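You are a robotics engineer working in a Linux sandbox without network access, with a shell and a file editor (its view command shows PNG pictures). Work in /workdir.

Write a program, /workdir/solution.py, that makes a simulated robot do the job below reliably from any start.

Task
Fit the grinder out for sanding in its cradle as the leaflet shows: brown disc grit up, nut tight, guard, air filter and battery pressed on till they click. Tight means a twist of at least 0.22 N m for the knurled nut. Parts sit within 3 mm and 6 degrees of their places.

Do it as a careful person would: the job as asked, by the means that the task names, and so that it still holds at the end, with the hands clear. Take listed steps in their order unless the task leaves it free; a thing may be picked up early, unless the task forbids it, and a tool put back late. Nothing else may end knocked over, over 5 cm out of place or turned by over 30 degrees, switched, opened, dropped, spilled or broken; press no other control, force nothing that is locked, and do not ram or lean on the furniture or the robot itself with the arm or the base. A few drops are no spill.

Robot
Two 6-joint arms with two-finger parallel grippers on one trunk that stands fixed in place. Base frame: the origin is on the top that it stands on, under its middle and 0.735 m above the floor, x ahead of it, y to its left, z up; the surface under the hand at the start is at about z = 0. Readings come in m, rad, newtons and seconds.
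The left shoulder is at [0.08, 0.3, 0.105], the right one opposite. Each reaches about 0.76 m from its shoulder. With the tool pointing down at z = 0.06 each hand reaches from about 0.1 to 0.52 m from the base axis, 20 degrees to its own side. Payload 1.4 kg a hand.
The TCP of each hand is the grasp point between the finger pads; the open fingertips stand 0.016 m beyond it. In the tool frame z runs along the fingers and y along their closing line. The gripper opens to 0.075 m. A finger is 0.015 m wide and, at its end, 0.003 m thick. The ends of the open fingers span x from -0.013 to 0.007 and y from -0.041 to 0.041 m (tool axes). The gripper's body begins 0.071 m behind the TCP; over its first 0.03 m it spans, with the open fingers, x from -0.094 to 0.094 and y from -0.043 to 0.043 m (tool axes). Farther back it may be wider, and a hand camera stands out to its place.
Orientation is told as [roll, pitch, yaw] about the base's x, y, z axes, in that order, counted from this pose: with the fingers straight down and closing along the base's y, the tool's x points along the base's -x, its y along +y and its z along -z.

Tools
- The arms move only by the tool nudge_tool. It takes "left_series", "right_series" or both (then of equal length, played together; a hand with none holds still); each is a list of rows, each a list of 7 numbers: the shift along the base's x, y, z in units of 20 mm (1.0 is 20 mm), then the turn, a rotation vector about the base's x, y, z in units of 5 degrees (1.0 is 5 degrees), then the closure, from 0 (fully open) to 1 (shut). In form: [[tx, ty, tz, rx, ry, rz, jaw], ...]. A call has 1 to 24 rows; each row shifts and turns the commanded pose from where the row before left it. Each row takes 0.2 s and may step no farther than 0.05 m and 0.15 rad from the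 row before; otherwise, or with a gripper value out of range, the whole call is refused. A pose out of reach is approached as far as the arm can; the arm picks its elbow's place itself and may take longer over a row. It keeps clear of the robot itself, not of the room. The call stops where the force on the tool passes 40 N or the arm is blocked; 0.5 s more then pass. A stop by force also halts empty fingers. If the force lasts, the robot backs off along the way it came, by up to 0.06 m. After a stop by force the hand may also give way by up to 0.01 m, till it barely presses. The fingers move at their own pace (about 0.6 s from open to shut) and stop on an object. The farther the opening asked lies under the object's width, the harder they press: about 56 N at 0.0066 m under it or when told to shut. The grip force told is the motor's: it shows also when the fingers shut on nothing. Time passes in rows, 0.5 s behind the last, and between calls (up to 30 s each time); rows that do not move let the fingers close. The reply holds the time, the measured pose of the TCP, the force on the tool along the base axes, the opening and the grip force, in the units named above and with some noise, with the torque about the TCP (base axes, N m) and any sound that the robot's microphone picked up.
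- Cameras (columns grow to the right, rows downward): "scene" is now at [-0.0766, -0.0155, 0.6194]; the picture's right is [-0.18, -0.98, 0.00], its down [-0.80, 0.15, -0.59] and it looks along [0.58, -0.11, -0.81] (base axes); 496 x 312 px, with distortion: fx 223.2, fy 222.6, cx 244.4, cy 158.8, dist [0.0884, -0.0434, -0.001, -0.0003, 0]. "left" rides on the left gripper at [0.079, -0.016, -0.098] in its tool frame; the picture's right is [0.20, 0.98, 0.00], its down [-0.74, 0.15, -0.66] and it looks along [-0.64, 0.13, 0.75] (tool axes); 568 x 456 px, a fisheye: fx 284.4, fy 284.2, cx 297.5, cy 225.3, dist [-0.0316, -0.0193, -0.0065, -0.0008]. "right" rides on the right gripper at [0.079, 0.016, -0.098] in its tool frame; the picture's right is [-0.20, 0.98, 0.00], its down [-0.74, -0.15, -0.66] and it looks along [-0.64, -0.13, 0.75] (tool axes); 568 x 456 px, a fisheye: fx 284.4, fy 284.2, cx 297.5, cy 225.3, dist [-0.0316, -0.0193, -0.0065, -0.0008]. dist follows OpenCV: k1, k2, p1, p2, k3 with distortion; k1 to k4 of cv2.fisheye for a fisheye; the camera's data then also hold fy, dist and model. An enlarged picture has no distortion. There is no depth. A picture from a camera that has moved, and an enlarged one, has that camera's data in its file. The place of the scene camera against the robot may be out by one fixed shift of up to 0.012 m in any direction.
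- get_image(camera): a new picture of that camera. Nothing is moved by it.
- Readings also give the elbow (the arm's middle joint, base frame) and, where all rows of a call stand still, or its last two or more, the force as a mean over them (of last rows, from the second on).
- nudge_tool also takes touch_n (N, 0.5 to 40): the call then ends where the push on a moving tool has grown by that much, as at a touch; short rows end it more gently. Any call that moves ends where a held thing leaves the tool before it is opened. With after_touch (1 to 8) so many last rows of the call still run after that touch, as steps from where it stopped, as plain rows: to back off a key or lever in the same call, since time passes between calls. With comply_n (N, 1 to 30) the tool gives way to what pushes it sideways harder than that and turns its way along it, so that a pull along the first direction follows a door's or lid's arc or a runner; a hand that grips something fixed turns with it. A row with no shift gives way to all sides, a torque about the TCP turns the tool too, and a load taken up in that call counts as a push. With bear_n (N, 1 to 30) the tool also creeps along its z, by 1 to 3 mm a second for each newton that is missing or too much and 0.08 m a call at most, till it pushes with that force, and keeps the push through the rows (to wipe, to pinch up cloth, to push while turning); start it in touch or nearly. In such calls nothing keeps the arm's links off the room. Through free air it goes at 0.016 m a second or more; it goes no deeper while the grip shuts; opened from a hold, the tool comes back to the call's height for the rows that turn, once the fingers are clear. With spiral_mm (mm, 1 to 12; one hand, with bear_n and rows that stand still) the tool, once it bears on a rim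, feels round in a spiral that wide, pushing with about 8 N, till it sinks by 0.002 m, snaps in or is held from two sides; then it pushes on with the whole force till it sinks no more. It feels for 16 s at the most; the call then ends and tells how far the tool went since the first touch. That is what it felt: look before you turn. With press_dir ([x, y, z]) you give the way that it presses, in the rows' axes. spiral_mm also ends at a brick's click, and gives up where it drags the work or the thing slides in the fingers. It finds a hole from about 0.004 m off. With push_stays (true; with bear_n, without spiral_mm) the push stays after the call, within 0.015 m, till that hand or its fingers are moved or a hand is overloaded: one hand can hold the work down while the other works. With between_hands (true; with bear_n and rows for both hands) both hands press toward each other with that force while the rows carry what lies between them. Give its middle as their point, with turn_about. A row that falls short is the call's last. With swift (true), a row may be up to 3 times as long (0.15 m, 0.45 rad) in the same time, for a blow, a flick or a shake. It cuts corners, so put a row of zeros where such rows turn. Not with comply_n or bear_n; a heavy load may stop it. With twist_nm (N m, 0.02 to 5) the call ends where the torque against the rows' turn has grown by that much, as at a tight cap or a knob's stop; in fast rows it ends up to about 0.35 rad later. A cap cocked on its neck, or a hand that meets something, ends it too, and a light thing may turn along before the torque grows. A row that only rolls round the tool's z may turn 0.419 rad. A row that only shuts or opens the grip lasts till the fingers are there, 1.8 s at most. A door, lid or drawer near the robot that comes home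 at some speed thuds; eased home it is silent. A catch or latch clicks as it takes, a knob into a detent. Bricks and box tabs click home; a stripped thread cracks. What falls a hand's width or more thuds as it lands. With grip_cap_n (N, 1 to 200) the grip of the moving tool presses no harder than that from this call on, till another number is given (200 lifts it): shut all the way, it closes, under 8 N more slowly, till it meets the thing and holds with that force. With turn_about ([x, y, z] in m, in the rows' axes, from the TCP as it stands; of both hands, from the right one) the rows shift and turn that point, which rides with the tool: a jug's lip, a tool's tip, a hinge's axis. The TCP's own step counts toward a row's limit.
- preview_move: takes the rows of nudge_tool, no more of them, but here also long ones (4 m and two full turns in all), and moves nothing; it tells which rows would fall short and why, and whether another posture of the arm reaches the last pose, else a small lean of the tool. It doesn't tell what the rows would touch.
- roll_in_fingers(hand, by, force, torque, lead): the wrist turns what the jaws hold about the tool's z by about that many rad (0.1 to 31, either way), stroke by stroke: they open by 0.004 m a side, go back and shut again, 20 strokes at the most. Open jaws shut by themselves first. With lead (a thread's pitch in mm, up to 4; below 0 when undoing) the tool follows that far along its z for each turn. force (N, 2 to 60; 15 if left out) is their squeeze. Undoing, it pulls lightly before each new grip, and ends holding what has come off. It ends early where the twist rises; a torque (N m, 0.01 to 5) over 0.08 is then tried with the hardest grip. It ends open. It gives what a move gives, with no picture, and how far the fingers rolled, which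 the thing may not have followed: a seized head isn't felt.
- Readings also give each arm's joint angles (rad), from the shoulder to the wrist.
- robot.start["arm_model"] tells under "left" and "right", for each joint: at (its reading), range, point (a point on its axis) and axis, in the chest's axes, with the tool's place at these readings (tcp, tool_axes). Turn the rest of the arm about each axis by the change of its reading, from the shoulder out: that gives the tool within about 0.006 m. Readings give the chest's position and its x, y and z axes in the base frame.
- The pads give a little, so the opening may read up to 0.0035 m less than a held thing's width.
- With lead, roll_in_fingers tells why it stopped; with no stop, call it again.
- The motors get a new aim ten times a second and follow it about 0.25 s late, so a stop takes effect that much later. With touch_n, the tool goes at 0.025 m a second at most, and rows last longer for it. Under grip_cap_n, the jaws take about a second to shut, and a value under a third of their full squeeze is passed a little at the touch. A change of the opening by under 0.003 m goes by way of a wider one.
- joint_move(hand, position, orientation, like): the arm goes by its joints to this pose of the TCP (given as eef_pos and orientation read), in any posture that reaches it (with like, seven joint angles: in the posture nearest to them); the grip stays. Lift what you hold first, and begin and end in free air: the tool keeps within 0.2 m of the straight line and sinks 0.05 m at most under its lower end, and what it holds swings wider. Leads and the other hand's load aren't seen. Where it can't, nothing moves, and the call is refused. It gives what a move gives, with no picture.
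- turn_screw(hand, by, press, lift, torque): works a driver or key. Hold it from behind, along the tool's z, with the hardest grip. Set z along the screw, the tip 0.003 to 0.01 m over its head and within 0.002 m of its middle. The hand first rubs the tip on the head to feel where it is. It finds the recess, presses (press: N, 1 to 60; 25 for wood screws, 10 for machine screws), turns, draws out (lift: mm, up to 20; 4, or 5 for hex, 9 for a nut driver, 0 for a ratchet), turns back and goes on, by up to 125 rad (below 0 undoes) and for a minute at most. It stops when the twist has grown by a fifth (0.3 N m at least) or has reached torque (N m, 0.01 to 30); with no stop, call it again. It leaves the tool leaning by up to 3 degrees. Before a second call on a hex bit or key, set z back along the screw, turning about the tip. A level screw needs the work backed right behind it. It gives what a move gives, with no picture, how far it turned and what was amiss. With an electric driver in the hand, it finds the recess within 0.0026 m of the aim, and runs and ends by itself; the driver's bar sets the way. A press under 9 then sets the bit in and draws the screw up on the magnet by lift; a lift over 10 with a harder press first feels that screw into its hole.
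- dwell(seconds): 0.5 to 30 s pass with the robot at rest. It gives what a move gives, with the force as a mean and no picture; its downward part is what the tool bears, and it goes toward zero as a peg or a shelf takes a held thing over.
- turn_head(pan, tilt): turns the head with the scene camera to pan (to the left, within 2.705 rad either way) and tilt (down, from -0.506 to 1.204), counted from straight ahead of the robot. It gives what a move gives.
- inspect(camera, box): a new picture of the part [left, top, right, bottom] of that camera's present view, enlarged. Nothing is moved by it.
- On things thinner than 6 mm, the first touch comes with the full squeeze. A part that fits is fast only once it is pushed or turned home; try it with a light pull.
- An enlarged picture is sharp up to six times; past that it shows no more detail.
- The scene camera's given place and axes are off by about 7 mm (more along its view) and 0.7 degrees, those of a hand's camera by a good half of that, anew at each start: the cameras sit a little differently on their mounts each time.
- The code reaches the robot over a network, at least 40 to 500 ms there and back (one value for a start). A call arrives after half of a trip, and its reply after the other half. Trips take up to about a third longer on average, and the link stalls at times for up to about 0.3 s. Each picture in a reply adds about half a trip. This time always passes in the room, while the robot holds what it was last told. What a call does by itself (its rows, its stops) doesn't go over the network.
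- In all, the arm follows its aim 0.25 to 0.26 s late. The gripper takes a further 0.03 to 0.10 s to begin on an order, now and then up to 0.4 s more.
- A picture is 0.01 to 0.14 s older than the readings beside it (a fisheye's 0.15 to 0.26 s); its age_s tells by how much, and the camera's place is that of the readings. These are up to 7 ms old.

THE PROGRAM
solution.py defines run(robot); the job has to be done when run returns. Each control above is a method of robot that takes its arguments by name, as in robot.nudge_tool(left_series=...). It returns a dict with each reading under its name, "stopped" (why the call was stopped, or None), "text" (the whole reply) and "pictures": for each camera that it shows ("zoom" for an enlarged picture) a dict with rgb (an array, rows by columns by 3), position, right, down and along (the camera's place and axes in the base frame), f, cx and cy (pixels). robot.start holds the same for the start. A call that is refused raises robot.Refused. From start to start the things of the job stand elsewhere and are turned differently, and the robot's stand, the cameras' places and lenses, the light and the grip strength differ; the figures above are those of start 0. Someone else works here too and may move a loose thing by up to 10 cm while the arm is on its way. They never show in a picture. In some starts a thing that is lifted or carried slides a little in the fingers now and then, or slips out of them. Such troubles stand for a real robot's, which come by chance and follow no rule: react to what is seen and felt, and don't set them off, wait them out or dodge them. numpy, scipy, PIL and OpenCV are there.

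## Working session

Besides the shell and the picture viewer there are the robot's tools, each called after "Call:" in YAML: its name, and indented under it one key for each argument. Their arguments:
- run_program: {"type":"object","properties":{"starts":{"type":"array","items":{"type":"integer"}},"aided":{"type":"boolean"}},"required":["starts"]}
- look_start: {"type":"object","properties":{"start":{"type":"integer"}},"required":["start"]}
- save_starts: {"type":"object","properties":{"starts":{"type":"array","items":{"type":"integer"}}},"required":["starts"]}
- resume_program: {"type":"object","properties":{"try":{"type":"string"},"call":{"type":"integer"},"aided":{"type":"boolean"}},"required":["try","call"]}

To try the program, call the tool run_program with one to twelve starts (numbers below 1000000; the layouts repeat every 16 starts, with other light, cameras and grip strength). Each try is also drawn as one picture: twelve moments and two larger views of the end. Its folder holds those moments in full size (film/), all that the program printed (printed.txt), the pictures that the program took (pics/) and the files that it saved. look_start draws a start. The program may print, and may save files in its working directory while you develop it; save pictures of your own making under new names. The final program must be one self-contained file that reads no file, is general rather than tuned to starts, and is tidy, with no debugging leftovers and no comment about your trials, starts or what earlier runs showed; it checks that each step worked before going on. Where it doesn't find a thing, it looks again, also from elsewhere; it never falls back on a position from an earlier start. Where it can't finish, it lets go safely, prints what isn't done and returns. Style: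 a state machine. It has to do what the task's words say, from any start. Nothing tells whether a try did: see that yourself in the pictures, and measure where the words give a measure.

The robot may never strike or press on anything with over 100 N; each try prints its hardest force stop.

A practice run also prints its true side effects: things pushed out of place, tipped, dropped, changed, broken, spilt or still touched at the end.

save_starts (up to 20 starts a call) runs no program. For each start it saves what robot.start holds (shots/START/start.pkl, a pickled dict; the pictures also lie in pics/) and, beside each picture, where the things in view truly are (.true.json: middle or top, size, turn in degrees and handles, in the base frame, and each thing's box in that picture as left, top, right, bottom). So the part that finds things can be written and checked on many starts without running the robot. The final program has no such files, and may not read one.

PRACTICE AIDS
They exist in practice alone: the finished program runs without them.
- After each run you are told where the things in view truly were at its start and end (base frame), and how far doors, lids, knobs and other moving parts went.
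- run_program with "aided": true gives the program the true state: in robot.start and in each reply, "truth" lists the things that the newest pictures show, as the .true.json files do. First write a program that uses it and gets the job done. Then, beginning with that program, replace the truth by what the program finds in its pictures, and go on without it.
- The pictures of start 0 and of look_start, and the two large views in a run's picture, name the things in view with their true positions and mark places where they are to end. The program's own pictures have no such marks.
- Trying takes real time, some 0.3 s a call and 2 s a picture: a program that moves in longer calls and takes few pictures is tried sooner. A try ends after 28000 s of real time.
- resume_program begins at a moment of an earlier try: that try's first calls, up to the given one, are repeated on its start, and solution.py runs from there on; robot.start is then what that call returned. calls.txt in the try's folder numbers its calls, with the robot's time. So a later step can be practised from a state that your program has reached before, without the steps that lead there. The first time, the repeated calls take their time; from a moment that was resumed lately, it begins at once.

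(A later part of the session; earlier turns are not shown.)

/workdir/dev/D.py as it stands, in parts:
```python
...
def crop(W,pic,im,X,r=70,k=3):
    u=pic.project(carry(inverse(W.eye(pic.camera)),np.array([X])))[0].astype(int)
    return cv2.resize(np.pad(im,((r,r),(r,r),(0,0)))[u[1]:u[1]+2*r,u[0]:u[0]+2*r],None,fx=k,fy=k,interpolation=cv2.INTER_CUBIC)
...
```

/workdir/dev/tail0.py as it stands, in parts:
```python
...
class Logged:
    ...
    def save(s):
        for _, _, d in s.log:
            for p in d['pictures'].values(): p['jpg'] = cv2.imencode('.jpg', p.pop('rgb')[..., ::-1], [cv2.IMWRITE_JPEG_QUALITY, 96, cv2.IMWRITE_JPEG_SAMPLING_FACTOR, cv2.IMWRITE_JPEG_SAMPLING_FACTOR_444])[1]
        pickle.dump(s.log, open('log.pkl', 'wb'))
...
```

View /tmp/ends.png

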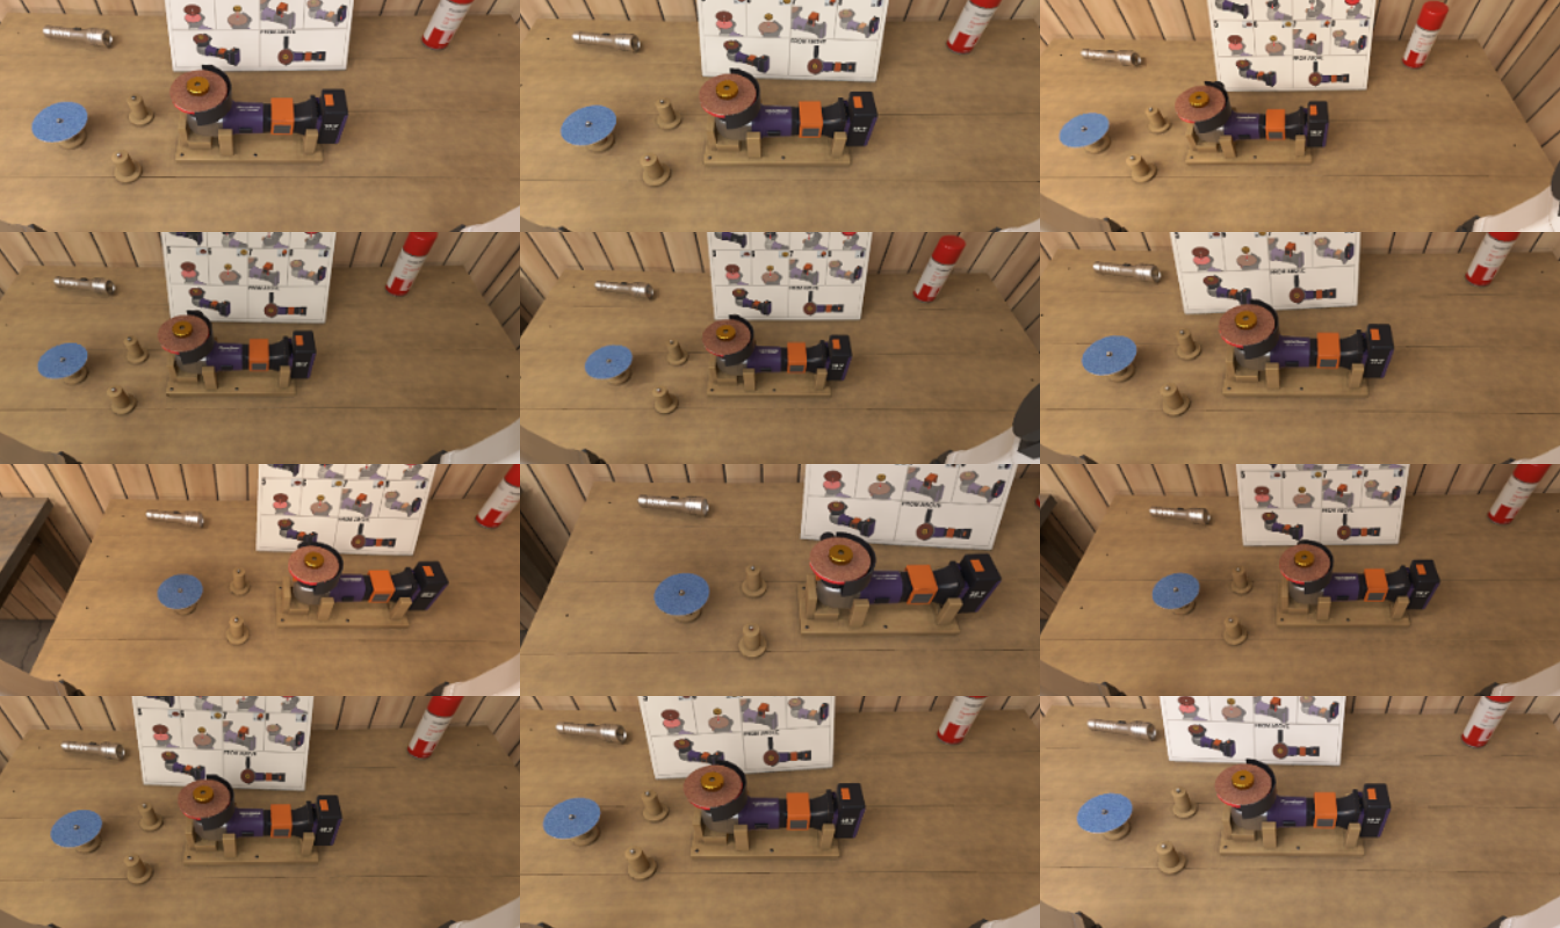

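Call:
run_program:
  starts: [244,245,246,247,248,249,250,251,252,253,254,255]

```text
start 244: the program ran to its end; ended at 948 s after 408 calls; force stops 0; side effects: none; picture: runs/058_start244/film.png
truly, at the start (base frame, m): steel flange middle [0.266, 0.071, 0.004], turned -172.0 degrees; red backing pad middle [0.28, 0.24, 0.069], turned -90.0 degrees; brown sanding disc middle [0.42, 0.24, 0.061], turned -90.0 degrees; black guard middle [0.118, -0.108, 0.027], turned 0.0 degrees; knurled nut middle [0.312, -0.285, 0.007], turned 119.0 degrees; orange air filter middle [0.536, -0.317, 0.022], turned -178.0 degrees; battery pack middle [0.418, -0.188, 0.05], turned -3.0 degrees; blue sanding disc middle [0.36, 0.37, 0.061], turned -90.0 degrees; cordless grinder middle [0.411, -0.006, 0.096], turned -90.0 degrees; torch middle [0.67, 0.44, 0.022], turned -102.0 degrees; lid middle [0.67, -0.47, 0.153], turned -80.0 degrees; penetrating oil can middle [0.67, -0.47, 0.081], turned -80.0 degrees; leaflet middle [0.625, 0.035, 0.133], turned -95.0 degrees
truly, at the end (base frame, m): steel flange middle [0.359, 0.091, 0.13], turned 130.0 degrees; red backing pad middle [0.359, 0.091, 0.143], turned -92.0 degrees; brown sanding disc middle [0.359, 0.092, 0.153], turned -74.0 degrees; black guard middle [0.36, 0.08, 0.132], turned -90.0 degrees; knurled nut middle [0.359, 0.091, 0.16], turned 71.0 degrees; orange air filter middle [0.359, -0.061, 0.08], turned -90.0 degrees; battery pack middle [0.359, -0.151, 0.078], turned -90.0 degrees; blue sanding disc middle [0.36, 0.37, 0.061], turned -90.0 degrees; lid middle [0.67, -0.47, 0.153], turned -80.0 degrees; penetrating oil can middle [0.67, -0.47, 0.081], turned -80.0 degrees
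Setback: the air filter is no longer where it was.
Setback: the battery is not in the hand.
The grinder is fitted out for sanding.

start 245: the program ran to its end; ended at 1023 s after 445 calls; force stops 0; side effects: none; picture: runs/058_start245/film.png
truly, at the start (base frame, m): steel flange middle [0.274, 0.01, 0.004], turned -48.0 degrees; red backing pad middle [0.28, 0.24, 0.069], turned -90.0 degrees; brown sanding disc middle [0.42, 0.24, 0.061], turned -90.0 degrees; black guard middle [0.418, -0.328, 0.027], turned 77.0 degrees; knurled nut middle [0.196, -0.077, 0.007], turned 147.0 degrees; orange air filter middle [0.22, 0.15, 0.022], turned 92.0 degrees; battery pack middle [0.409, -0.198, 0.05], turned 64.0 degrees; blue sanding disc middle [0.36, 0.37, 0.061], turned -90.0 degrees; cordless grinder middle [0.411, -0.006, 0.096], turned -90.0 degrees; torch middle [0.67, 0.44, 0.022], turned -102.0 degrees; lid middle [0.67, -0.47, 0.153], turned -80.0 degrees; penetrating oil can middle [0.67, -0.47, 0.081], turned -80.0 degrees; leaflet middle [0.631, -0.026, 0.133], turned -91.0 degrees
truly, at the end (base frame, m): red backing pad middle [0.359, 0.091, 0.143], turned -90.0 degrees; brown sanding disc middle [0.359, 0.092, 0.153], turned -73.0 degrees; black guard middle [0.36, 0.08, 0.132], turned -90.0 degrees; knurled nut middle [0.36, 0.091, 0.16], turned 89.0 degrees; orange air filter middle [0.359, -0.061, 0.08], turned 90.0 degrees; battery pack middle [0.359, -0.15, 0.078], turned -90.0 degrees; blue sanding disc middle [0.36, 0.37, 0.061], turned -90.0 degrees; lid middle [0.67, -0.47, 0.153], turned -80.0 degrees
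Setback: the arm was stopped on its way.
The grinder is fitted out for sanding.

start 246: the program ran to its end; ended at 990 s after 446 calls; force stops 0; side effects: none; picture: runs/058_start246/film.png
truly, at the start (base frame, m): steel flange middle [0.082, 0.124, 0.004], turned -48.0 degrees; red backing pad middle [0.28, 0.24, 0.069], turned -90.0 degrees; brown sanding disc middle [0.42, 0.24, 0.061], turned -90.0 degrees; black guard middle [0.346, -0.379, 0.027], turned -16.0 degrees; knurled nut middle [0.271, -0.128, 0.007], turned -115.0 degrees; orange air filter middle [0.212, 0.032, 0.022], turned -35.0 degrees; battery pack middle [0.472, -0.26, 0.05], turned -13.0 degrees; blue sanding disc middle [0.36, 0.37, 0.061], turned -90.0 degrees; cordless grinder middle [0.411, -0.006, 0.096], turned -90.0 degrees; torch middle [0.67, 0.44, 0.022], turned -102.0 degrees; lid middle [0.67, -0.47, 0.153], turned -80.0 degrees; penetrating oil can middle [0.67, -0.47, 0.081], turned -80.0 degrees; leaflet middle [0.639, 0.017, 0.133], turned -83.0 degrees
truly, at the end (base frame, m): steel flange middle [0.358, 0.091, 0.13], turned 36.0 degrees; red backing pad middle [0.358, 0.091, 0.143], turned -87.0 degrees; brown sanding disc middle [0.358, 0.092, 0.153], turned -73.0 degrees; black guard middle [0.359, 0.08, 0.132], turned -90.0 degrees; knurled nut middle [0.359, 0.091, 0.16], turned -169.0 degrees; orange air filter middle [0.359, -0.061, 0.08], turned -90.0 degrees; battery pack middle [0.359, -0.15, 0.078], turned -90.0 degrees; blue sanding disc middle [0.36, 0.37, 0.061], turned -90.0 degrees; lid middle [0.67, -0.47, 0.153], turned -80.0 degrees; penetrating oil can middle [0.67, -0.47, 0.081], turned -80.0 degrees
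Setback: the steel flange is not in the hand.
Setback: the nut has not caught the thread.
The grinder is fitted out for sanding.

start 247: the program ran to its end; ended at 932 s after 423 calls; force stops 0; side effects: none; picture: runs/058_start247/film.png
truly, at the start (base frame, m): steel flange middle [0.346, 0.186, 0.004], turned -5.0 degrees; red backing pad middle [0.28, 0.24, 0.069], turned -90.0 degrees; brown sanding disc middle [0.42, 0.24, 0.061], turned -90.0 degrees; black guard middle [0.256, -0.306, 0.027], turned 89.0 degrees; knurled nut middle [0.492, -0.063, 0.007], turned 174.0 degrees; orange air filter middle [0.261, -0.116, 0.022], turned -46.0 degrees; battery pack middle [0.393, -0.411, 0.05], turned 170.0 degrees; blue sanding disc middle [0.36, 0.37, 0.061], turned -90.0 degrees; cordless grinder middle [0.411, -0.006, 0.096], turned -90.0 degrees; torch middle [0.67, 0.44, 0.022], turned -102.0 degrees; lid middle [0.67, -0.47, 0.153], turned -80.0 degrees; penetrating oil can middle [0.67, -0.47, 0.081], turned -80.0 degrees; leaflet middle [0.647, -0.002, 0.133], turned -90.0 degrees
truly, at the end (base frame, m): red backing pad middle [0.359, 0.091, 0.143], turned -90.0 degrees; brown sanding disc middle [0.359, 0.091, 0.153], turned -133.0 degrees; black guard middle [0.36, 0.08, 0.132], turned -90.0 degrees; knurled nut middle [0.36, 0.091, 0.16], turned 111.0 degrees; orange air filter middle [0.359, -0.061, 0.08], turned 90.0 degrees; battery pack middle [0.359, -0.151, 0.078], turned -90.0 degrees; blue sanding disc middle [0.36, 0.37, 0.061], turned -90.0 degrees; lid middle [0.67, -0.47, 0.153], turned -80.0 degrees
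Setback: the steel flange has less room than it seemed.
Setback: the steel flange has less room than it seemed.
The grinder is fitted out for sanding.

start 248: the program ran to its end; ended at 768 s after 372 calls; force stops 0; side effects: none; picture: runs/058_start248/film.png
truly, at the start (base frame, m): steel flange middle [0.245, 0.145, 0.004], turned -68.0 degrees; red backing pad middle [0.28, 0.24, 0.069], turned -90.0 degrees; brown sanding disc middle [0.42, 0.24, 0.061], turned -90.0 degrees; black guard middle [0.256, -0.237, 0.027], turned -147.0 degrees; knurled nut middle [0.486, 0.088, 0.007], turned 169.0 degrees; orange air filter middle [0.385, -0.252, 0.022], turned 146.0 degrees; battery pack middle [0.515, -0.236, 0.05], turned 176.0 degrees; blue sanding disc middle [0.36, 0.37, 0.061], turned -90.0 degrees; cordless grinder middle [0.411, -0.006, 0.096], turned -90.0 degrees; torch middle [0.67, 0.44, 0.022], turned -102.0 degrees; lid middle [0.67, -0.47, 0.153], turned -80.0 degrees; penetrating oil can middle [0.67, -0.47, 0.081], turned -80.0 degrees; leaflet middle [0.661, -0.019, 0.133], turned -89.0 degrees
truly, at the end (base frame, m): red backing pad middle [0.359, 0.091, 0.143], turned -91.0 degrees; brown sanding disc middle [0.359, 0.091, 0.153], turned -134.0 degrees; black guard middle [0.36, 0.08, 0.132], turned -90.0 degrees; knurled nut middle [0.36, 0.091, 0.16], turned 151.0 degrees; orange air filter middle [0.359, -0.061, 0.08], turned -90.0 degrees; battery pack middle [0.359, -0.15, 0.078], turned -90.0 degrees; blue sanding disc middle [0.36, 0.37, 0.061], turned -90.0 degrees; lid middle [0.67, -0.47, 0.153], turned -80.0 degrees; penetrating oil can middle [0.67, -0.47, 0.081], turned -80.0 degrees
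The grinder is fitted out for sanding.

start 249: the program ran to its end; ended at 1013 s after 458 calls; force stops 0; side effects: none; picture: runs/058_start249/film.png
truly, at the start (base frame, m): steel flange middle [0.44, 0.08, 0.004], turned 91.0 degrees; red backing pad middle [0.28, 0.24, 0.069], turned -90.0 degrees; brown sanding disc middle [0.42, 0.24, 0.061], turned -90.0 degrees; black guard middle [0.198, -0.321, 0.027], turned -17.0 degrees; knurled nut middle [0.433, -0.199, 0.007], turned -1.0 degrees; orange air filter middle [0.325, -0.329, 0.022], turned 101.0 degrees; battery pack middle [0.259, -0.05, 0.05], turned 61.0 degrees; blue sanding disc middle [0.36, 0.37, 0.061], turned -90.0 degrees; cordless grinder middle [0.411, -0.006, 0.096], turned -90.0 degrees; torch middle [0.67, 0.44, 0.022], turned -102.0 degrees; lid middle [0.67, -0.47, 0.153], turned -80.0 degrees; penetrating oil can middle [0.67, -0.47, 0.081], turned -80.0 degrees; leaflet middle [0.646, -0.03, 0.133], turned -93.0 degrees
truly, at the end (base frame, m): steel flange middle [0.359, 0.091, 0.13], turned 49.0 degrees; red backing pad middle [0.358, 0.092, 0.143], turned -92.0 degrees; brown sanding disc middle [0.358, 0.091, 0.153], turned -76.0 degrees; black guard middle [0.359, 0.08, 0.132], turned -90.0 degrees; knurled nut middle [0.359, 0.091, 0.16], turned -140.0 degrees; orange air filter middle [0.359, -0.061, 0.08], turned -90.0 degrees; battery pack middle [0.359, -0.15, 0.078], turned -90.0 degrees; blue sanding disc middle [0.36, 0.37, 0.061], turned -90.0 degrees; lid middle [0.67, -0.47, 0.153], turned -80.0 degrees; penetrating oil can middle [0.67, -0.47, 0.081], turned -80.0 degrees
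Setback: the knurled nut is no longer where it was.
Setback: the nut has not caught the thread.
The grinder is fitted out for sanding.

start 250: the program ran to its end; ended at 1075 s after 472 calls; force stops 0; side effects: none; picture: runs/058_start250/film.png
truly, at the start (base frame, m): steel flange middle [0.16, 0.165, 0.004], turned -163.0 degrees; red backing pad middle [0.28, 0.34, 0.069], turned -90.0 degrees; brown sanding disc middle [0.42, 0.34, 0.061], turned -90.0 degrees; black guard middle [0.084, -0.142, 0.027], turned -138.0 degrees; knurled nut middle [0.453, 0.198, 0.007], turned 120.0 degrees; orange air filter middle [0.262, -0.087, 0.022], turned -127.0 degrees; battery pack middle [0.43, -0.123, 0.05], turned 140.0 degrees; blue sanding disc middle [0.36, 0.47, 0.061], turned -90.0 degrees; cordless grinder middle [0.411, 0.094, 0.096], turned -90.0 degrees; lid middle [0.67, -0.37, 0.153], turned -80.0 degrees; penetrating oil can middle [0.67, -0.37, 0.081], turned -80.0 degrees; torch middle [0.67, 0.54, 0.022], turned -102.0 degrees; leaflet middle [0.643, 0.0, 0.133], turned -89.0 degrees
truly, at the end (base frame, m): steel flange middle [0.359, 0.191, 0.13], turned 40.0 degrees; red backing pad middle [0.358, 0.191, 0.143], turned -85.0 degrees; brown sanding disc middle [0.358, 0.191, 0.153], turned -121.0 degrees; black guard middle [0.359, 0.18, 0.132], turned -90.0 degrees; knurled nut middle [0.359, 0.191, 0.16], turned 160.0 degrees; orange air filter middle [0.359, 0.039, 0.08], turned -90.0 degrees; battery pack middle [0.359, -0.051, 0.078], turned -90.0 degrees; blue sanding disc middle [0.36, 0.47, 0.061], turned -90.0 degrees; lid middle [0.67, -0.37, 0.153], turned -80.0 degrees
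Setback: the knurled nut has less room than it seemed.
The grinder is fitted out for sanding.

start 251: the program ran to its end; ended at 985 s after 409 calls; force stops 0; side effects: none; picture: runs/058_start251/film.png
truly, at the start (base frame, m): steel flange middle [0.296, -0.198, 0.004], turned 159.0 degrees; red backing pad middle [0.28, 0.29, 0.069], turned -90.0 degrees; brown sanding disc middle [0.42, 0.29, 0.061], turned -90.0 degrees; black guard middle [0.213, -0.313, 0.027], turned 72.0 degrees; knurled nut middle [0.21, 0.049, 0.007], turned -42.0 degrees; orange air filter middle [0.217, -0.164, 0.022], turned -76.0 degrees; battery pack middle [0.476, -0.143, 0.05], turned -49.0 degrees; blue sanding disc middle [0.36, 0.42, 0.061], turned -90.0 degrees; cordless grinder middle [0.411, 0.044, 0.096], turned -90.0 degrees; lid middle [0.67, -0.42, 0.153], turned -80.0 degrees; penetrating oil can middle [0.67, -0.42, 0.081], turned -80.0 degrees; torch middle [0.67, 0.49, 0.022], turned -102.0 degrees; leaflet middle [0.635, 0.014, 0.133], turned -92.0 degrees
truly, at the end (base frame, m): red backing pad middle [0.359, 0.141, 0.143], turned -103.0 degrees; brown sanding disc middle [0.359, 0.141, 0.153], turned -134.0 degrees; black guard middle [0.36, 0.13, 0.132], turned -90.0 degrees; knurled nut middle [0.36, 0.141, 0.16], turned 18.0 degrees; orange air filter middle [0.359, -0.011, 0.08], turned -90.0 degrees; battery pack middle [0.359, -0.101, 0.078], turned -90.0 degrees; blue sanding disc middle [0.36, 0.42, 0.061], turned -90.0 degrees; lid middle [0.67, -0.42, 0.153], turned -80.0 degrees; penetrating oil can middle [0.67, -0.42, 0.081], turned -80.0 degrees
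Setback: the guard is no longer where it was.
The grinder is fitted out for sanding.

start 252: the program ran to its end; ended at 833 s after 400 calls; force stops 0; side effects: none; picture: runs/058_start252/film.png
truly, at the start (base frame, m): steel flange middle [0.097, 0.07, 0.004], turned -26.0 degrees; red backing pad middle [0.28, 0.24, 0.069], turned -90.0 degrees; brown sanding disc middle [0.42, 0.24, 0.061], turned -90.0 degrees; black guard middle [0.28, -0.272, 0.027], turned 137.0 degrees; knurled nut middle [0.272, -0.019, 0.007], turned 124.0 degrees; orange air filter middle [0.417, -0.274, 0.022], turned -17.0 degrees; battery pack middle [0.503, -0.194, 0.05], turned -141.0 degrees; blue sanding disc middle [0.36, 0.37, 0.061], turned -90.0 degrees; cordless grinder middle [0.411, -0.006, 0.096], turned -90.0 degrees; torch middle [0.67, 0.44, 0.022], turned -102.0 degrees; lid middle [0.67, -0.47, 0.153], turned -80.0 degrees; penetrating oil can middle [0.67, -0.47, 0.081], turned -80.0 degrees; leaflet middle [0.658, -0.048, 0.133], turned -89.0 degrees
truly, at the end (base frame, m): red backing pad middle [0.359, 0.091, 0.143], turned -91.0 degrees; brown sanding disc middle [0.358, 0.092, 0.153], turned -134.0 degrees; black guard middle [0.359, 0.08, 0.132], turned -90.0 degrees; knurled nut middle [0.359, 0.091, 0.16], turned 34.0 degrees; orange air filter middle [0.359, -0.061, 0.08], turned 90.0 degrees; battery pack middle [0.359, -0.15, 0.078], turned -90.0 degrees; blue sanding disc middle [0.36, 0.37, 0.061], turned -90.0 degrees; lid middle [0.67, -0.47, 0.153], turned -80.0 degrees
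Setback: the knurled nut is not in the hand.
The grinder is fitted out for sanding.

start 253: the program ran to its end; ended at 898 s after 408 calls; force stops 0; side effects: none; picture: runs/058_start253/film.png
truly, at the start (base frame, m): steel flange middle [0.173, 0.08, 0.004], turned -133.0 degrees; red backing pad middle [0.28, 0.24, 0.069], turned -90.0 degrees; brown sanding disc middle [0.42, 0.24, 0.061], turned -90.0 degrees; black guard middle [0.134, -0.172, 0.027], turned -97.0 degrees; knurled nut middle [0.356, -0.3, 0.007], turned 121.0 degrees; orange air filter middle [0.457, -0.182, 0.022], turned 104.0 degrees; battery pack middle [0.234, -0.042, 0.05], turned 46.0 degrees; blue sanding disc middle [0.36, 0.37, 0.061], turned -90.0 degrees; cordless grinder middle [0.411, -0.006, 0.096], turned -90.0 degrees; torch middle [0.67, 0.44, 0.022], turned -102.0 degrees; lid middle [0.67, -0.47, 0.153], turned -80.0 degrees; penetrating oil can middle [0.67, -0.47, 0.081], turned -80.0 degrees; leaflet middle [0.646, 0.069, 0.133], turned -85.0 degrees
truly, at the end (base frame, m): steel flange middle [0.359, 0.091, 0.13], turned -35.0 degrees; red backing pad middle [0.359, 0.091, 0.143], turned -92.0 degrees; brown sanding disc middle [0.359, 0.092, 0.153], turned -133.0 degrees; black guard middle [0.36, 0.08, 0.132], turned -90.0 degrees; knurled nut middle [0.36, 0.091, 0.16], turned 132.0 degrees; orange air filter middle [0.359, -0.061, 0.08], turned 89.0 degrees; battery pack middle [0.359, -0.15, 0.078], turned -90.0 degrees; blue sanding disc middle [0.36, 0.37, 0.061], turned -90.0 degrees; lid middle [0.67, -0.47, 0.153], turned -80.0 degrees
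The grinder is fitted out for sanding.

start 254: the program ran to its end; ended at 951 s after 425 calls; force stops 0; side effects: none; picture: runs/058_start254/film.png
truly, at the start (base frame, m): steel flange middle [0.327, 0.106, 0.004], turned 154.0 degrees; red backing pad middle [0.28, 0.04, 0.069], turned -90.0 degrees; brown sanding disc middle [0.42, 0.04, 0.061], turned -90.0 degrees; black guard middle [0.12, -0.499, 0.027], turned -108.0 degrees; knurled nut middle [0.308, -0.49, 0.007], turned -45.0 degrees; orange air filter middle [0.172, -0.166, 0.022], turned -70.0 degrees; battery pack middle [0.491, -0.495, 0.05], turned 96.0 degrees; blue sanding disc middle [0.36, 0.17, 0.061], turned -90.0 degrees; torch middle [0.67, 0.24, 0.022], turned -102.0 degrees
truly, at the end (base frame, m): steel flange middle [0.358, -0.11, 0.13], turned -172.0 degrees; red backing pad middle [0.358, -0.11, 0.143], turned -89.0 degrees; brown sanding disc middle [0.358, -0.109, 0.153], turned -25.0 degrees; black guard middle [0.359, -0.121, 0.132], turned -90.0 degrees; knurled nut middle [0.359, -0.11, 0.16], turned -29.0 degrees; orange air filter middle [0.359, -0.262, 0.08], turned 90.0 degrees; battery pack middle [0.359, -0.351, 0.078], turned -90.0 degrees; cordless grinder middle [0.41, -0.206, 0.096], turned -90.0 degrees; blue sanding disc middle [0.36, 0.17, 0.061], turned -90.0 degrees; lid middle [0.67, -0.67, 0.153], turned -80.0 degrees
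Setback: the steel flange is no longer where it was.
The grinder is fitted out for sanding.

start 255: the program ran to its end; ended at 1209 s after 519 calls; force stops 0; side effects: none; picture: runs/058_start255/film.png
truly, at the start (base frame, m): steel flange middle [0.202, -0.085, 0.004], turned -5.0 degrees; red backing pad middle [0.28, 0.04, 0.069], turned -90.0 degrees; brown sanding disc middle [0.42, 0.04, 0.061], turned -90.0 degrees; black guard middle [0.154, -0.553, 0.027], turned -124.0 degrees; knurled nut middle [0.315, -0.44, 0.007], turned 158.0 degrees; orange air filter middle [0.173, -0.379, 0.022], turned 148.0 degrees; battery pack middle [0.434, -0.576, 0.05], turned -59.0 degrees; blue sanding disc middle [0.36, 0.17, 0.061], turned -90.0 degrees; torch middle [0.67, 0.24, 0.022], turned -102.0 degrees
truly, at the end (base frame, m): red backing pad middle [0.358, -0.11, 0.143], turned -87.0 degrees; brown sanding disc middle [0.358, -0.11, 0.153], turned -26.0 degrees; black guard middle [0.359, -0.122, 0.132], turned -90.0 degrees; knurled nut middle [0.359, -0.11, 0.16], turned 158.0 degrees; orange air filter middle [0.359, -0.262, 0.08], turned 90.0 degrees; battery pack middle [0.359, -0.352, 0.078], turned -90.0 degrees; cordless grinder middle [0.409, -0.206, 0.096], turned -90.0 degrees; blue sanding disc middle [0.362, 0.17, 0.061], turned -98.0 degrees; lid middle [0.67, -0.67, 0.153], turned -80.0 degrees
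Setback: the steel flange is not in the hand.
Setback: the arm was stopped on its way.
The grinder is fitted out for sanding.
```

```bash
cd /workdir; grep -n "stopped on its way" -B22 -A4 solution.py | sed -n 1,80p; grep -n "def follow" -A45 solution.py; for s in 245 255; do echo == $s; ls runs/058_start$s/film | tr '\n' ' '; echo; done
```

```text
2200-        return self.takes[self.side]
2201-
2202-    @property
2203-    def holder(self):
2204-        """What the part moves with: a hand, the grinder, or nothing."""
2205-        return self.world.parent[self.name] if self.name in self.world.shapes else None
2206-
2207-    # Getting about and looking
2208-
2209-    def try_travel(self, side, goal, opening=None, thorough=False):
2210-        """Takes an arm to these joint angles, once the other is out of its way; tells whether there was a clear way."""
2211-        if side != self.side and self.holder != self.side:
2212-            self.park()
2213-        self.side = side
2214-        self.arms.renew_aim(side)
2215-        gap = self.world.gap[side] if opening is None else opening
2216-        path = self.planner.route(side, goal, gap, thorough)
2217-        if path is None:
2218-            return False
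2219-        legs = self.planner.legs(side, path, gap)
2220-        for leg, pace, jaws in zip(legs, (STEADY, BRISK, STEADY), (None, opening, opening)):
2221-            if len(leg) and self.arms.follow(side, leg, pace, jaws):
2222:                raise Setback("the arm was stopped on its way")
2223-        return True
2224-
2225-    def travel(self, side, goal, opening=None):
2226-        if not self.try_travel(side, goal, opening, thorough=True):
--
2536-            lookout = near_as_can(take.side, shift(z=0.02) @ take.tool(world.pose(name), HOVER))
2537-            if self.try_travel(take.side, lookout, take.grip.opening):
2538-                self.takes[take.side] = take
2539-                break
2540-        else:
2541-            self.eyes.lose(name)
2542-            raise Setback(f"the {self.part.title} cannot be gripped where it lies")
2543-        picture = self.eyes.whole(self.side)
2544-        self.look_about(picture)
2545-        self.look_at_rest(picture, GOOD_FIT)
2546-        return self.go_on if name in self.to_do[1:] and (self.take.slide is None or self.shifts > 3) else self.close_in
2547-
2548-    def close_in(self):
2549-        world, name, side, take = self.world, self.name, self.side, self.take
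2550-        self.tried.append(take)
2551-        past = 0 if take.grip.on_rim or self.holder in SIDES else -0.003
2552-        way = [take.tool(world.pose(name), back) for back in (0.05, LEAST_HOVER)]
2553-        self.arms.follow(side, [near_as_can(side, way[0]), joint_angles(side, way[1])], STEADY)
2554-        self.look_at_rest(self.eyes.close_up(side, self.eyes.points_of(name)), FAIR_FIT)
2555-        way = np.array([take.tool(world.pose(name), back) for back in (0.026, 0.018, 0.009, past)])
2556-        self.arms.home_in(side, way[0], way[1, :3, 3] - way[0, :3, 3])
2557-        if self.arms.follow(side, joint_angles(side, way[1:]), SLOW, free=False):
2558:            raise Setback("the hand was stopped on its way in")
2559-        return self.grasp if take.slide is None else self.drag
2560-
2561-    def drag(self):
2562-        world, name, take = self.world, self.name, self.take
1268:    def follow(self, side, points, pace=BRISK, opening=None, free=True, push=0.0, **options):
1269-        """Follows a true joint path from where the arm is. After a free move the sag is measured anew,
1270-        unless the arm has been held up: then it goes back the way it came."""
1271-        points = np.array([self.world.true_joints(side), *points])
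1272-        aims = self.aims_for(side, points, pace, push)
1273-        stopped = self.play(side, aims, opening, **options)
1274-        if stopped or not free:
1275-            return stopped
1276-        misses = (self.world.pose(side) - tool_pose(side, points[-1]), tool_reading(self.reply, side) - self.aim[side])
1277-        if min(norm(miss[:3, 3]) for miss in misses) > MOST_MISS or norm(self.reply[side + "_force"]) > MOST_FRICTION:
1278-            if side not in self.strayed:
1279-                self.play(side, self.aims_for(side, points[:-14:-1], STEADY))
1280-            raise Setback("the arm met something")
1281-        self.measure_sag(side, np.ptp(points, axis=0) > 0.6 * LEAST_MOTION)
1282-        return None
1283-
1284-    def straight(self, side, start, goal):
1285-        """The true joint path along the straight way between two tool poses."""
1286-        step = to_twist(inverse(start) @ goal)
1287-        count = int(max(norm(step[:3]) / 0.01, norm(step[3:]) / 0.05)) + 1
1288-        return joint_angles(side, np.array([between(start, goal, (k + 1) / count) for k in range(count)]))
1289-
1290-    def glide(self, side, goal, pace=STEADY, **options):
1291-        return self.follow(side, self.straight(side, self.world.pose(side), goal), pace, **options)
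1292-
1293-    def run_up(self, side, goal, way):
1294-        """The joint angles from which every joint has a definite way to go as the tool comes along this vector."""
1295-        end = joint_angles(side, goal)
1296-        motion = end - joint_angles(side, shift(*-way) @ goal)
1297-        direction = np.where(np.abs(motion) > 0.002, np.sign(motion), np.where(self.going[side] < 0, -1, 1))
1298-        return end - direction * np.maximum(np.abs(motion), LEAST_MOTION)
1299-
1300-    def settle(self, side, goal, way=-0.008 * EZ):
1301-        """Comes to a pose exactly. Friction bars small corrections, so it backs off and comes in again."""
1302-        start, end = self.run_up(side, goal, way), joint_angles(side, goal)
1303-        backing = self.aims_for(side, [self.world.true_joints(side), start], STEADY)
1304-        aims = self.aims_for(side, [start, end], SLOW, earlier=backing)
1305-        if self.play(side, aims) or norm((tool_reading(self.reply, side) - self.aim[side])[:3, 3]) > MOST_MISS:
1306-            raise Setback("the hand was stopped")
1307-        self.measure_sag(side, 0.7)
1308-
1309-    def home_in(self, side, goal, way=-0.008 * EZ):
1310-        for tolerance in (0.002, 0.002, 0.003, 0.0045):
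1311-            self.settle(side, goal, way)
1312-            if norm((self.world.pose(side) - goal)[:3, 3]) < tolerance:
1313-                return
== 245
00_0s.png 01_39s.png 02_70s.png 03_112s.png 04_167s.png 05_245s.png 06_314s.png 07_444s.png 08_614s.png 09_804s.png 10_893s.png 11_1023s.png 
== 255
00_0s.png 01_44s.png 02_89s.png 03_135s.png 04_199s.png 05_287s.png 06_403s.png 07_558s.png 08_773s.png 09_903s.png 10_1058s.png 11_1209s.png 
```

View /workdir/runs/058_start255/film.png

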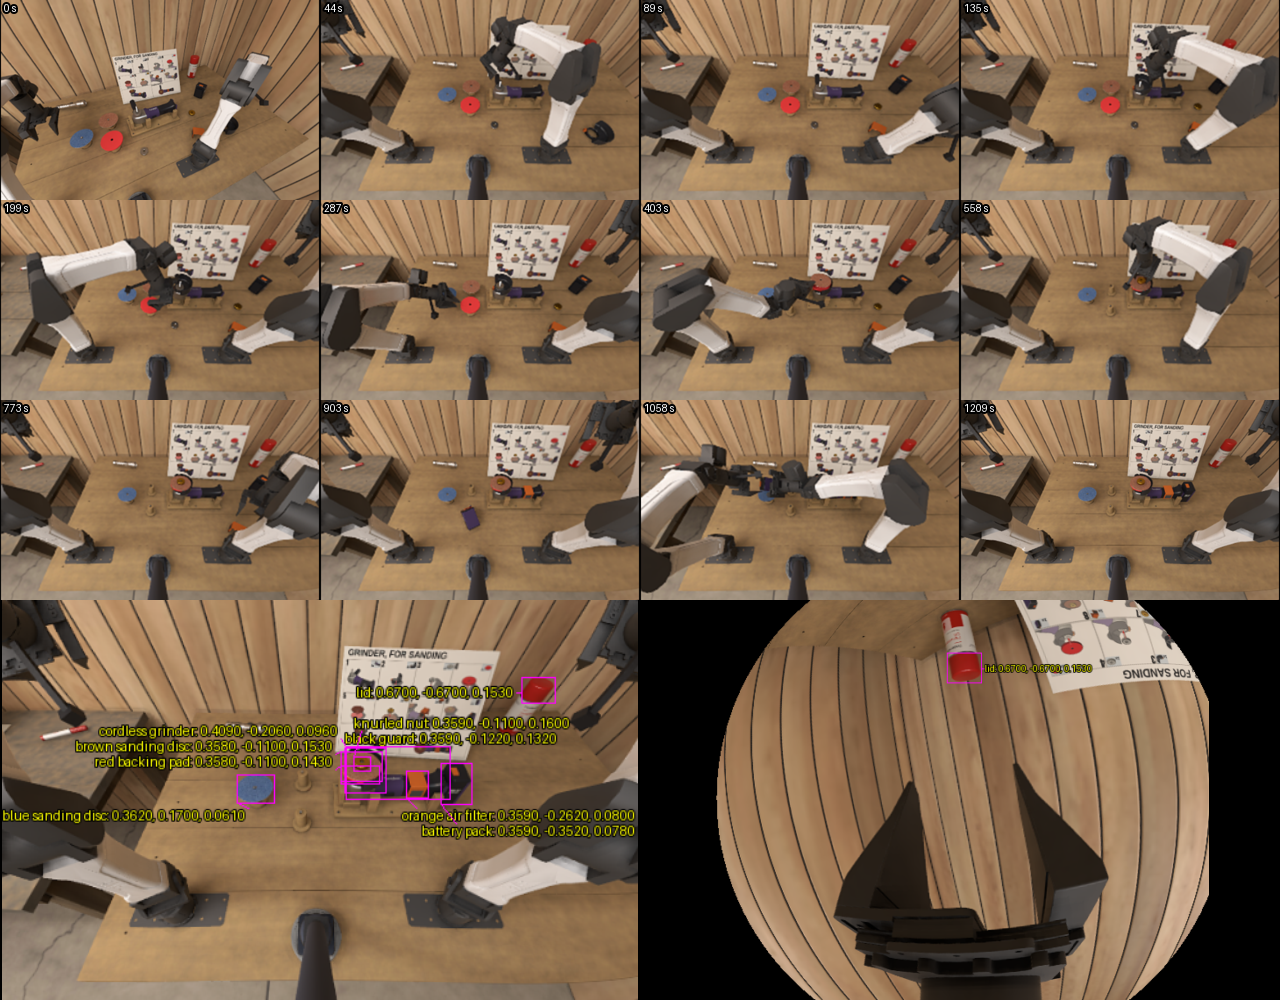

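View /workdir/runs/058_start245/film.png

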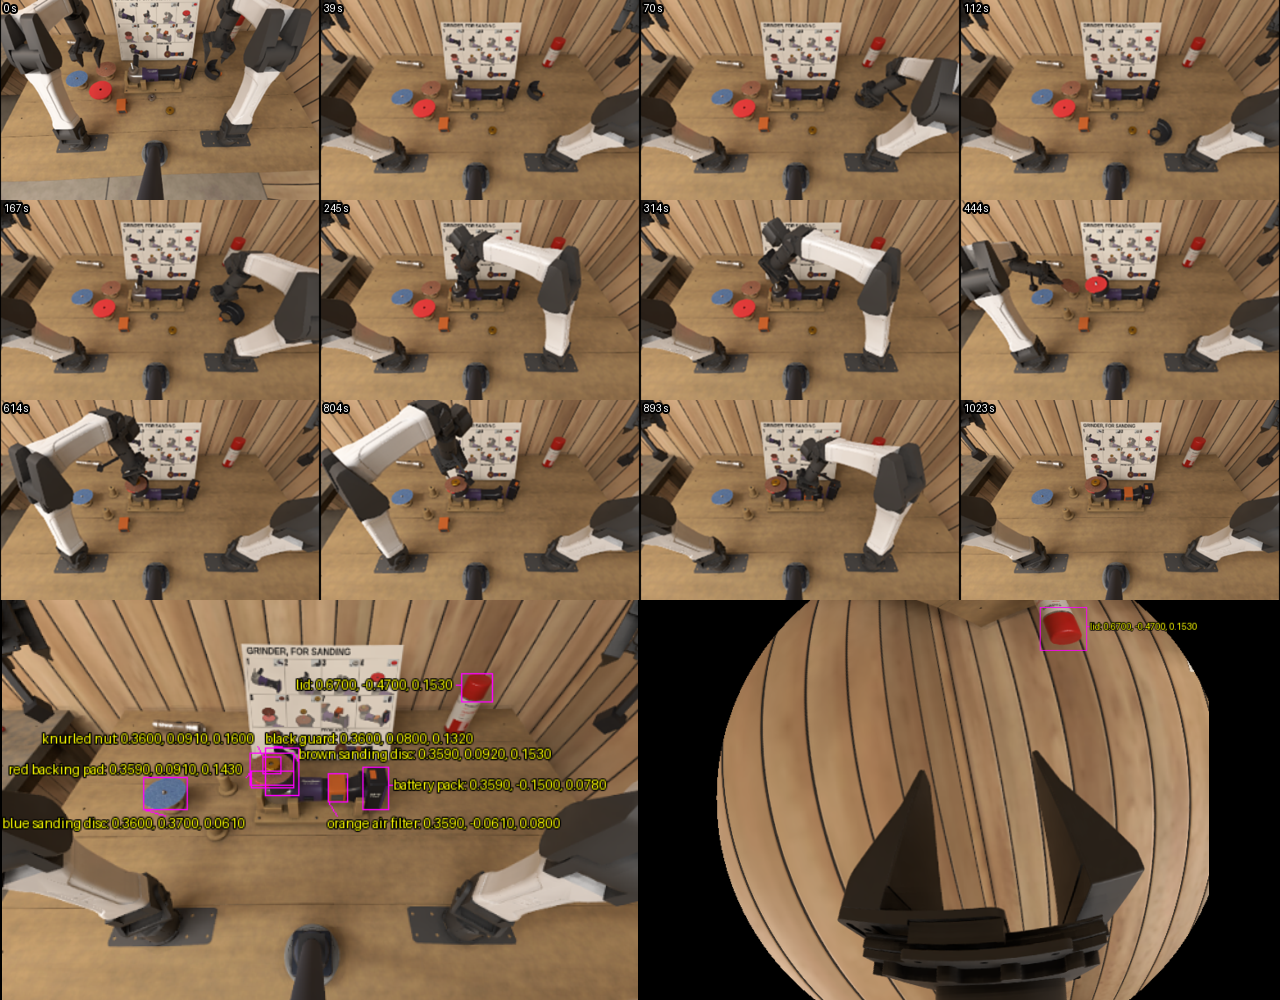

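```bash
cd /workdir && python3 - <<'E'
from PIL import Image
import glob
ims=[]
for s in range(244,256):
    f=sorted(glob.glob(f'runs/058_start{s}/film/11_*.png'))[0]
    im=Image.open(f).convert('RGB'); w,h=im.size
    ims.append(im.crop((int(w*.15),int(h*.2),int(w*.85),int(h*.7))).resize((520,232)))
M=Image.new('RGB',(520*3,232*4))
for i,im in enumerate(ims): M.paste(im,((i%3)*520,(i//3)*232))
M.save('/tmp/ends.png')
E
cmp solution.py runs/058_start255/solution.py && cmp solution.py runs/057_start232/solution.py && echo same-file
grep -n -i -E "open\(|truth|DEV\b|imwrite|\.save\(|pickle|np\.load|trial|debug|TODO|start [0-9]|run [0-9]|earlier run|time\.sleep" solution.py; echo "--- prints"; grep -n "print(" solution.py; echo "--- imports"; grep -n -E "^(import|from) " solution.py; python3 -m pyflakes solution.py 2>&1 | head; sed -n 1,16p solution.py; sed -n 2175,2192p solution.py; cat runs/05[78]_start*/printed.txt | sort | uniq -c | sort -rn
```

```text
same-file
--- prints
2184:        print(f"Setback: {setback}.")
2815:        print(f"Not done: {left}." if left else "The grinder is fitted out for sanding.")
--- imports
6:import copy
7:from contextlib import suppress
8:from dataclasses import dataclass, replace
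9:from functools import lru_cache
10:from itertools import islice, product
12:import cv2
13:import numpy as np
14:from scipy.spatial import ConvexHull
15:from scipy.spatial.transform import Rotation
python3.13: No module named pyflakes
"""Fits a cordless grinder out for sanding: guard, flange, pad, disc, nut, air filter, battery.

Edge models of the parts are laid on the camera pictures; a Kalman filter turns these fits into the poses of
the parts and the errors of arms and cameras. A state machine (class Job) fetches and fits one part after another.
"""
import copy
from contextlib import suppress
from dataclasses import dataclass, replace
from functools import lru_cache
from itertools import islice, product

import cv2
import numpy as np
from scipy.spatial import ConvexHull
from scipy.spatial.transform import Rotation

    def run(self):
        state = self.survey
        while state:
            try:
                state = state()
            except (Setback, self.arms.robot.Refused, *RECKONING_ERRORS) as setback:
                state = self.recover(setback)

    def recover(self, setback):
        print(f"Setback: {setback}.")
        self.setbacks += 1
        if not self.to_do or self.setbacks > MOST_SETBACKS + 3:
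            return self.report
        return self.take_stock if self.setbacks <= MOST_SETBACKS else self.give_up

    @property
    def name(self):
        return self.to_do[0]
     24 The grinder is fitted out for sanding.
      6 Setback: the steel flange has less room than it seemed.
      3 Setback: the steel flange is not in the hand.
      3 Setback: the guard is no longer where it was.
      2 Setback: the nut has not caught the thread.
      2 Setback: the knurled nut is not in the hand.
      2 Setback: the knurled nut is no longer where it was.
      2 Setback: the knurled nut has less room than it seemed.
      2 Setback: the battery is no longer where it was.
      2 Setback: the arm was stopped on its way.
      2 Setback: the air filter is no longer where it was.
      1 Setback: the steel flange is no longer where it was.
      1 Setback: the nut lies the other way up.
      1 Setback: the battery is not in the hand.
      1 Setback: the battery has less room than it seemed.
      1 Setback: the air filter did not click.
```

View /tmp/ends.png

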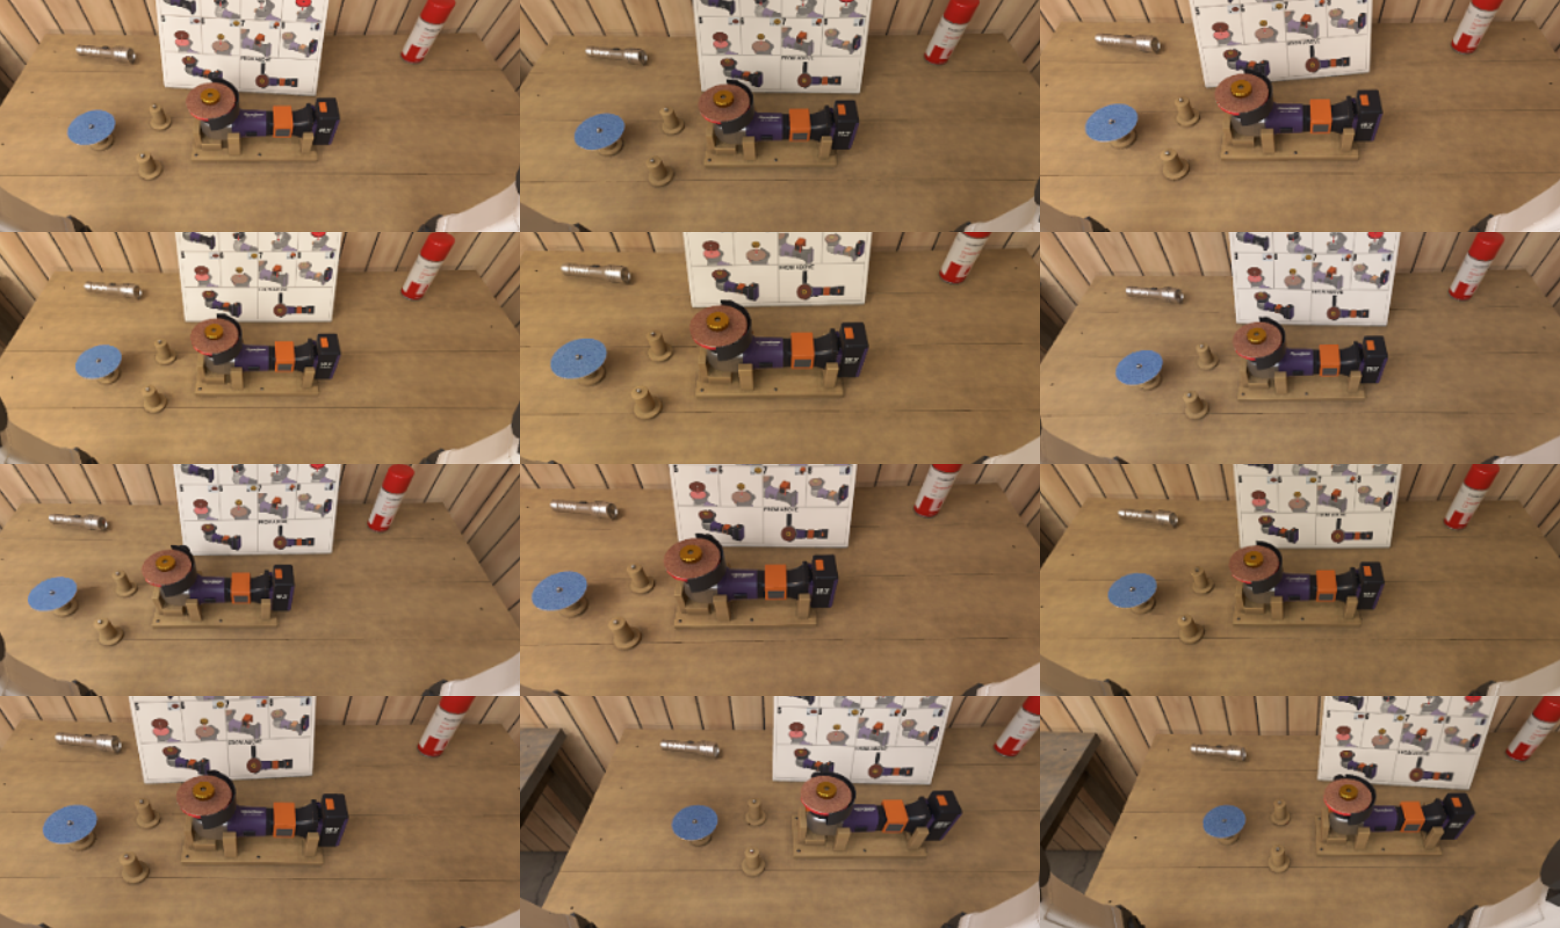

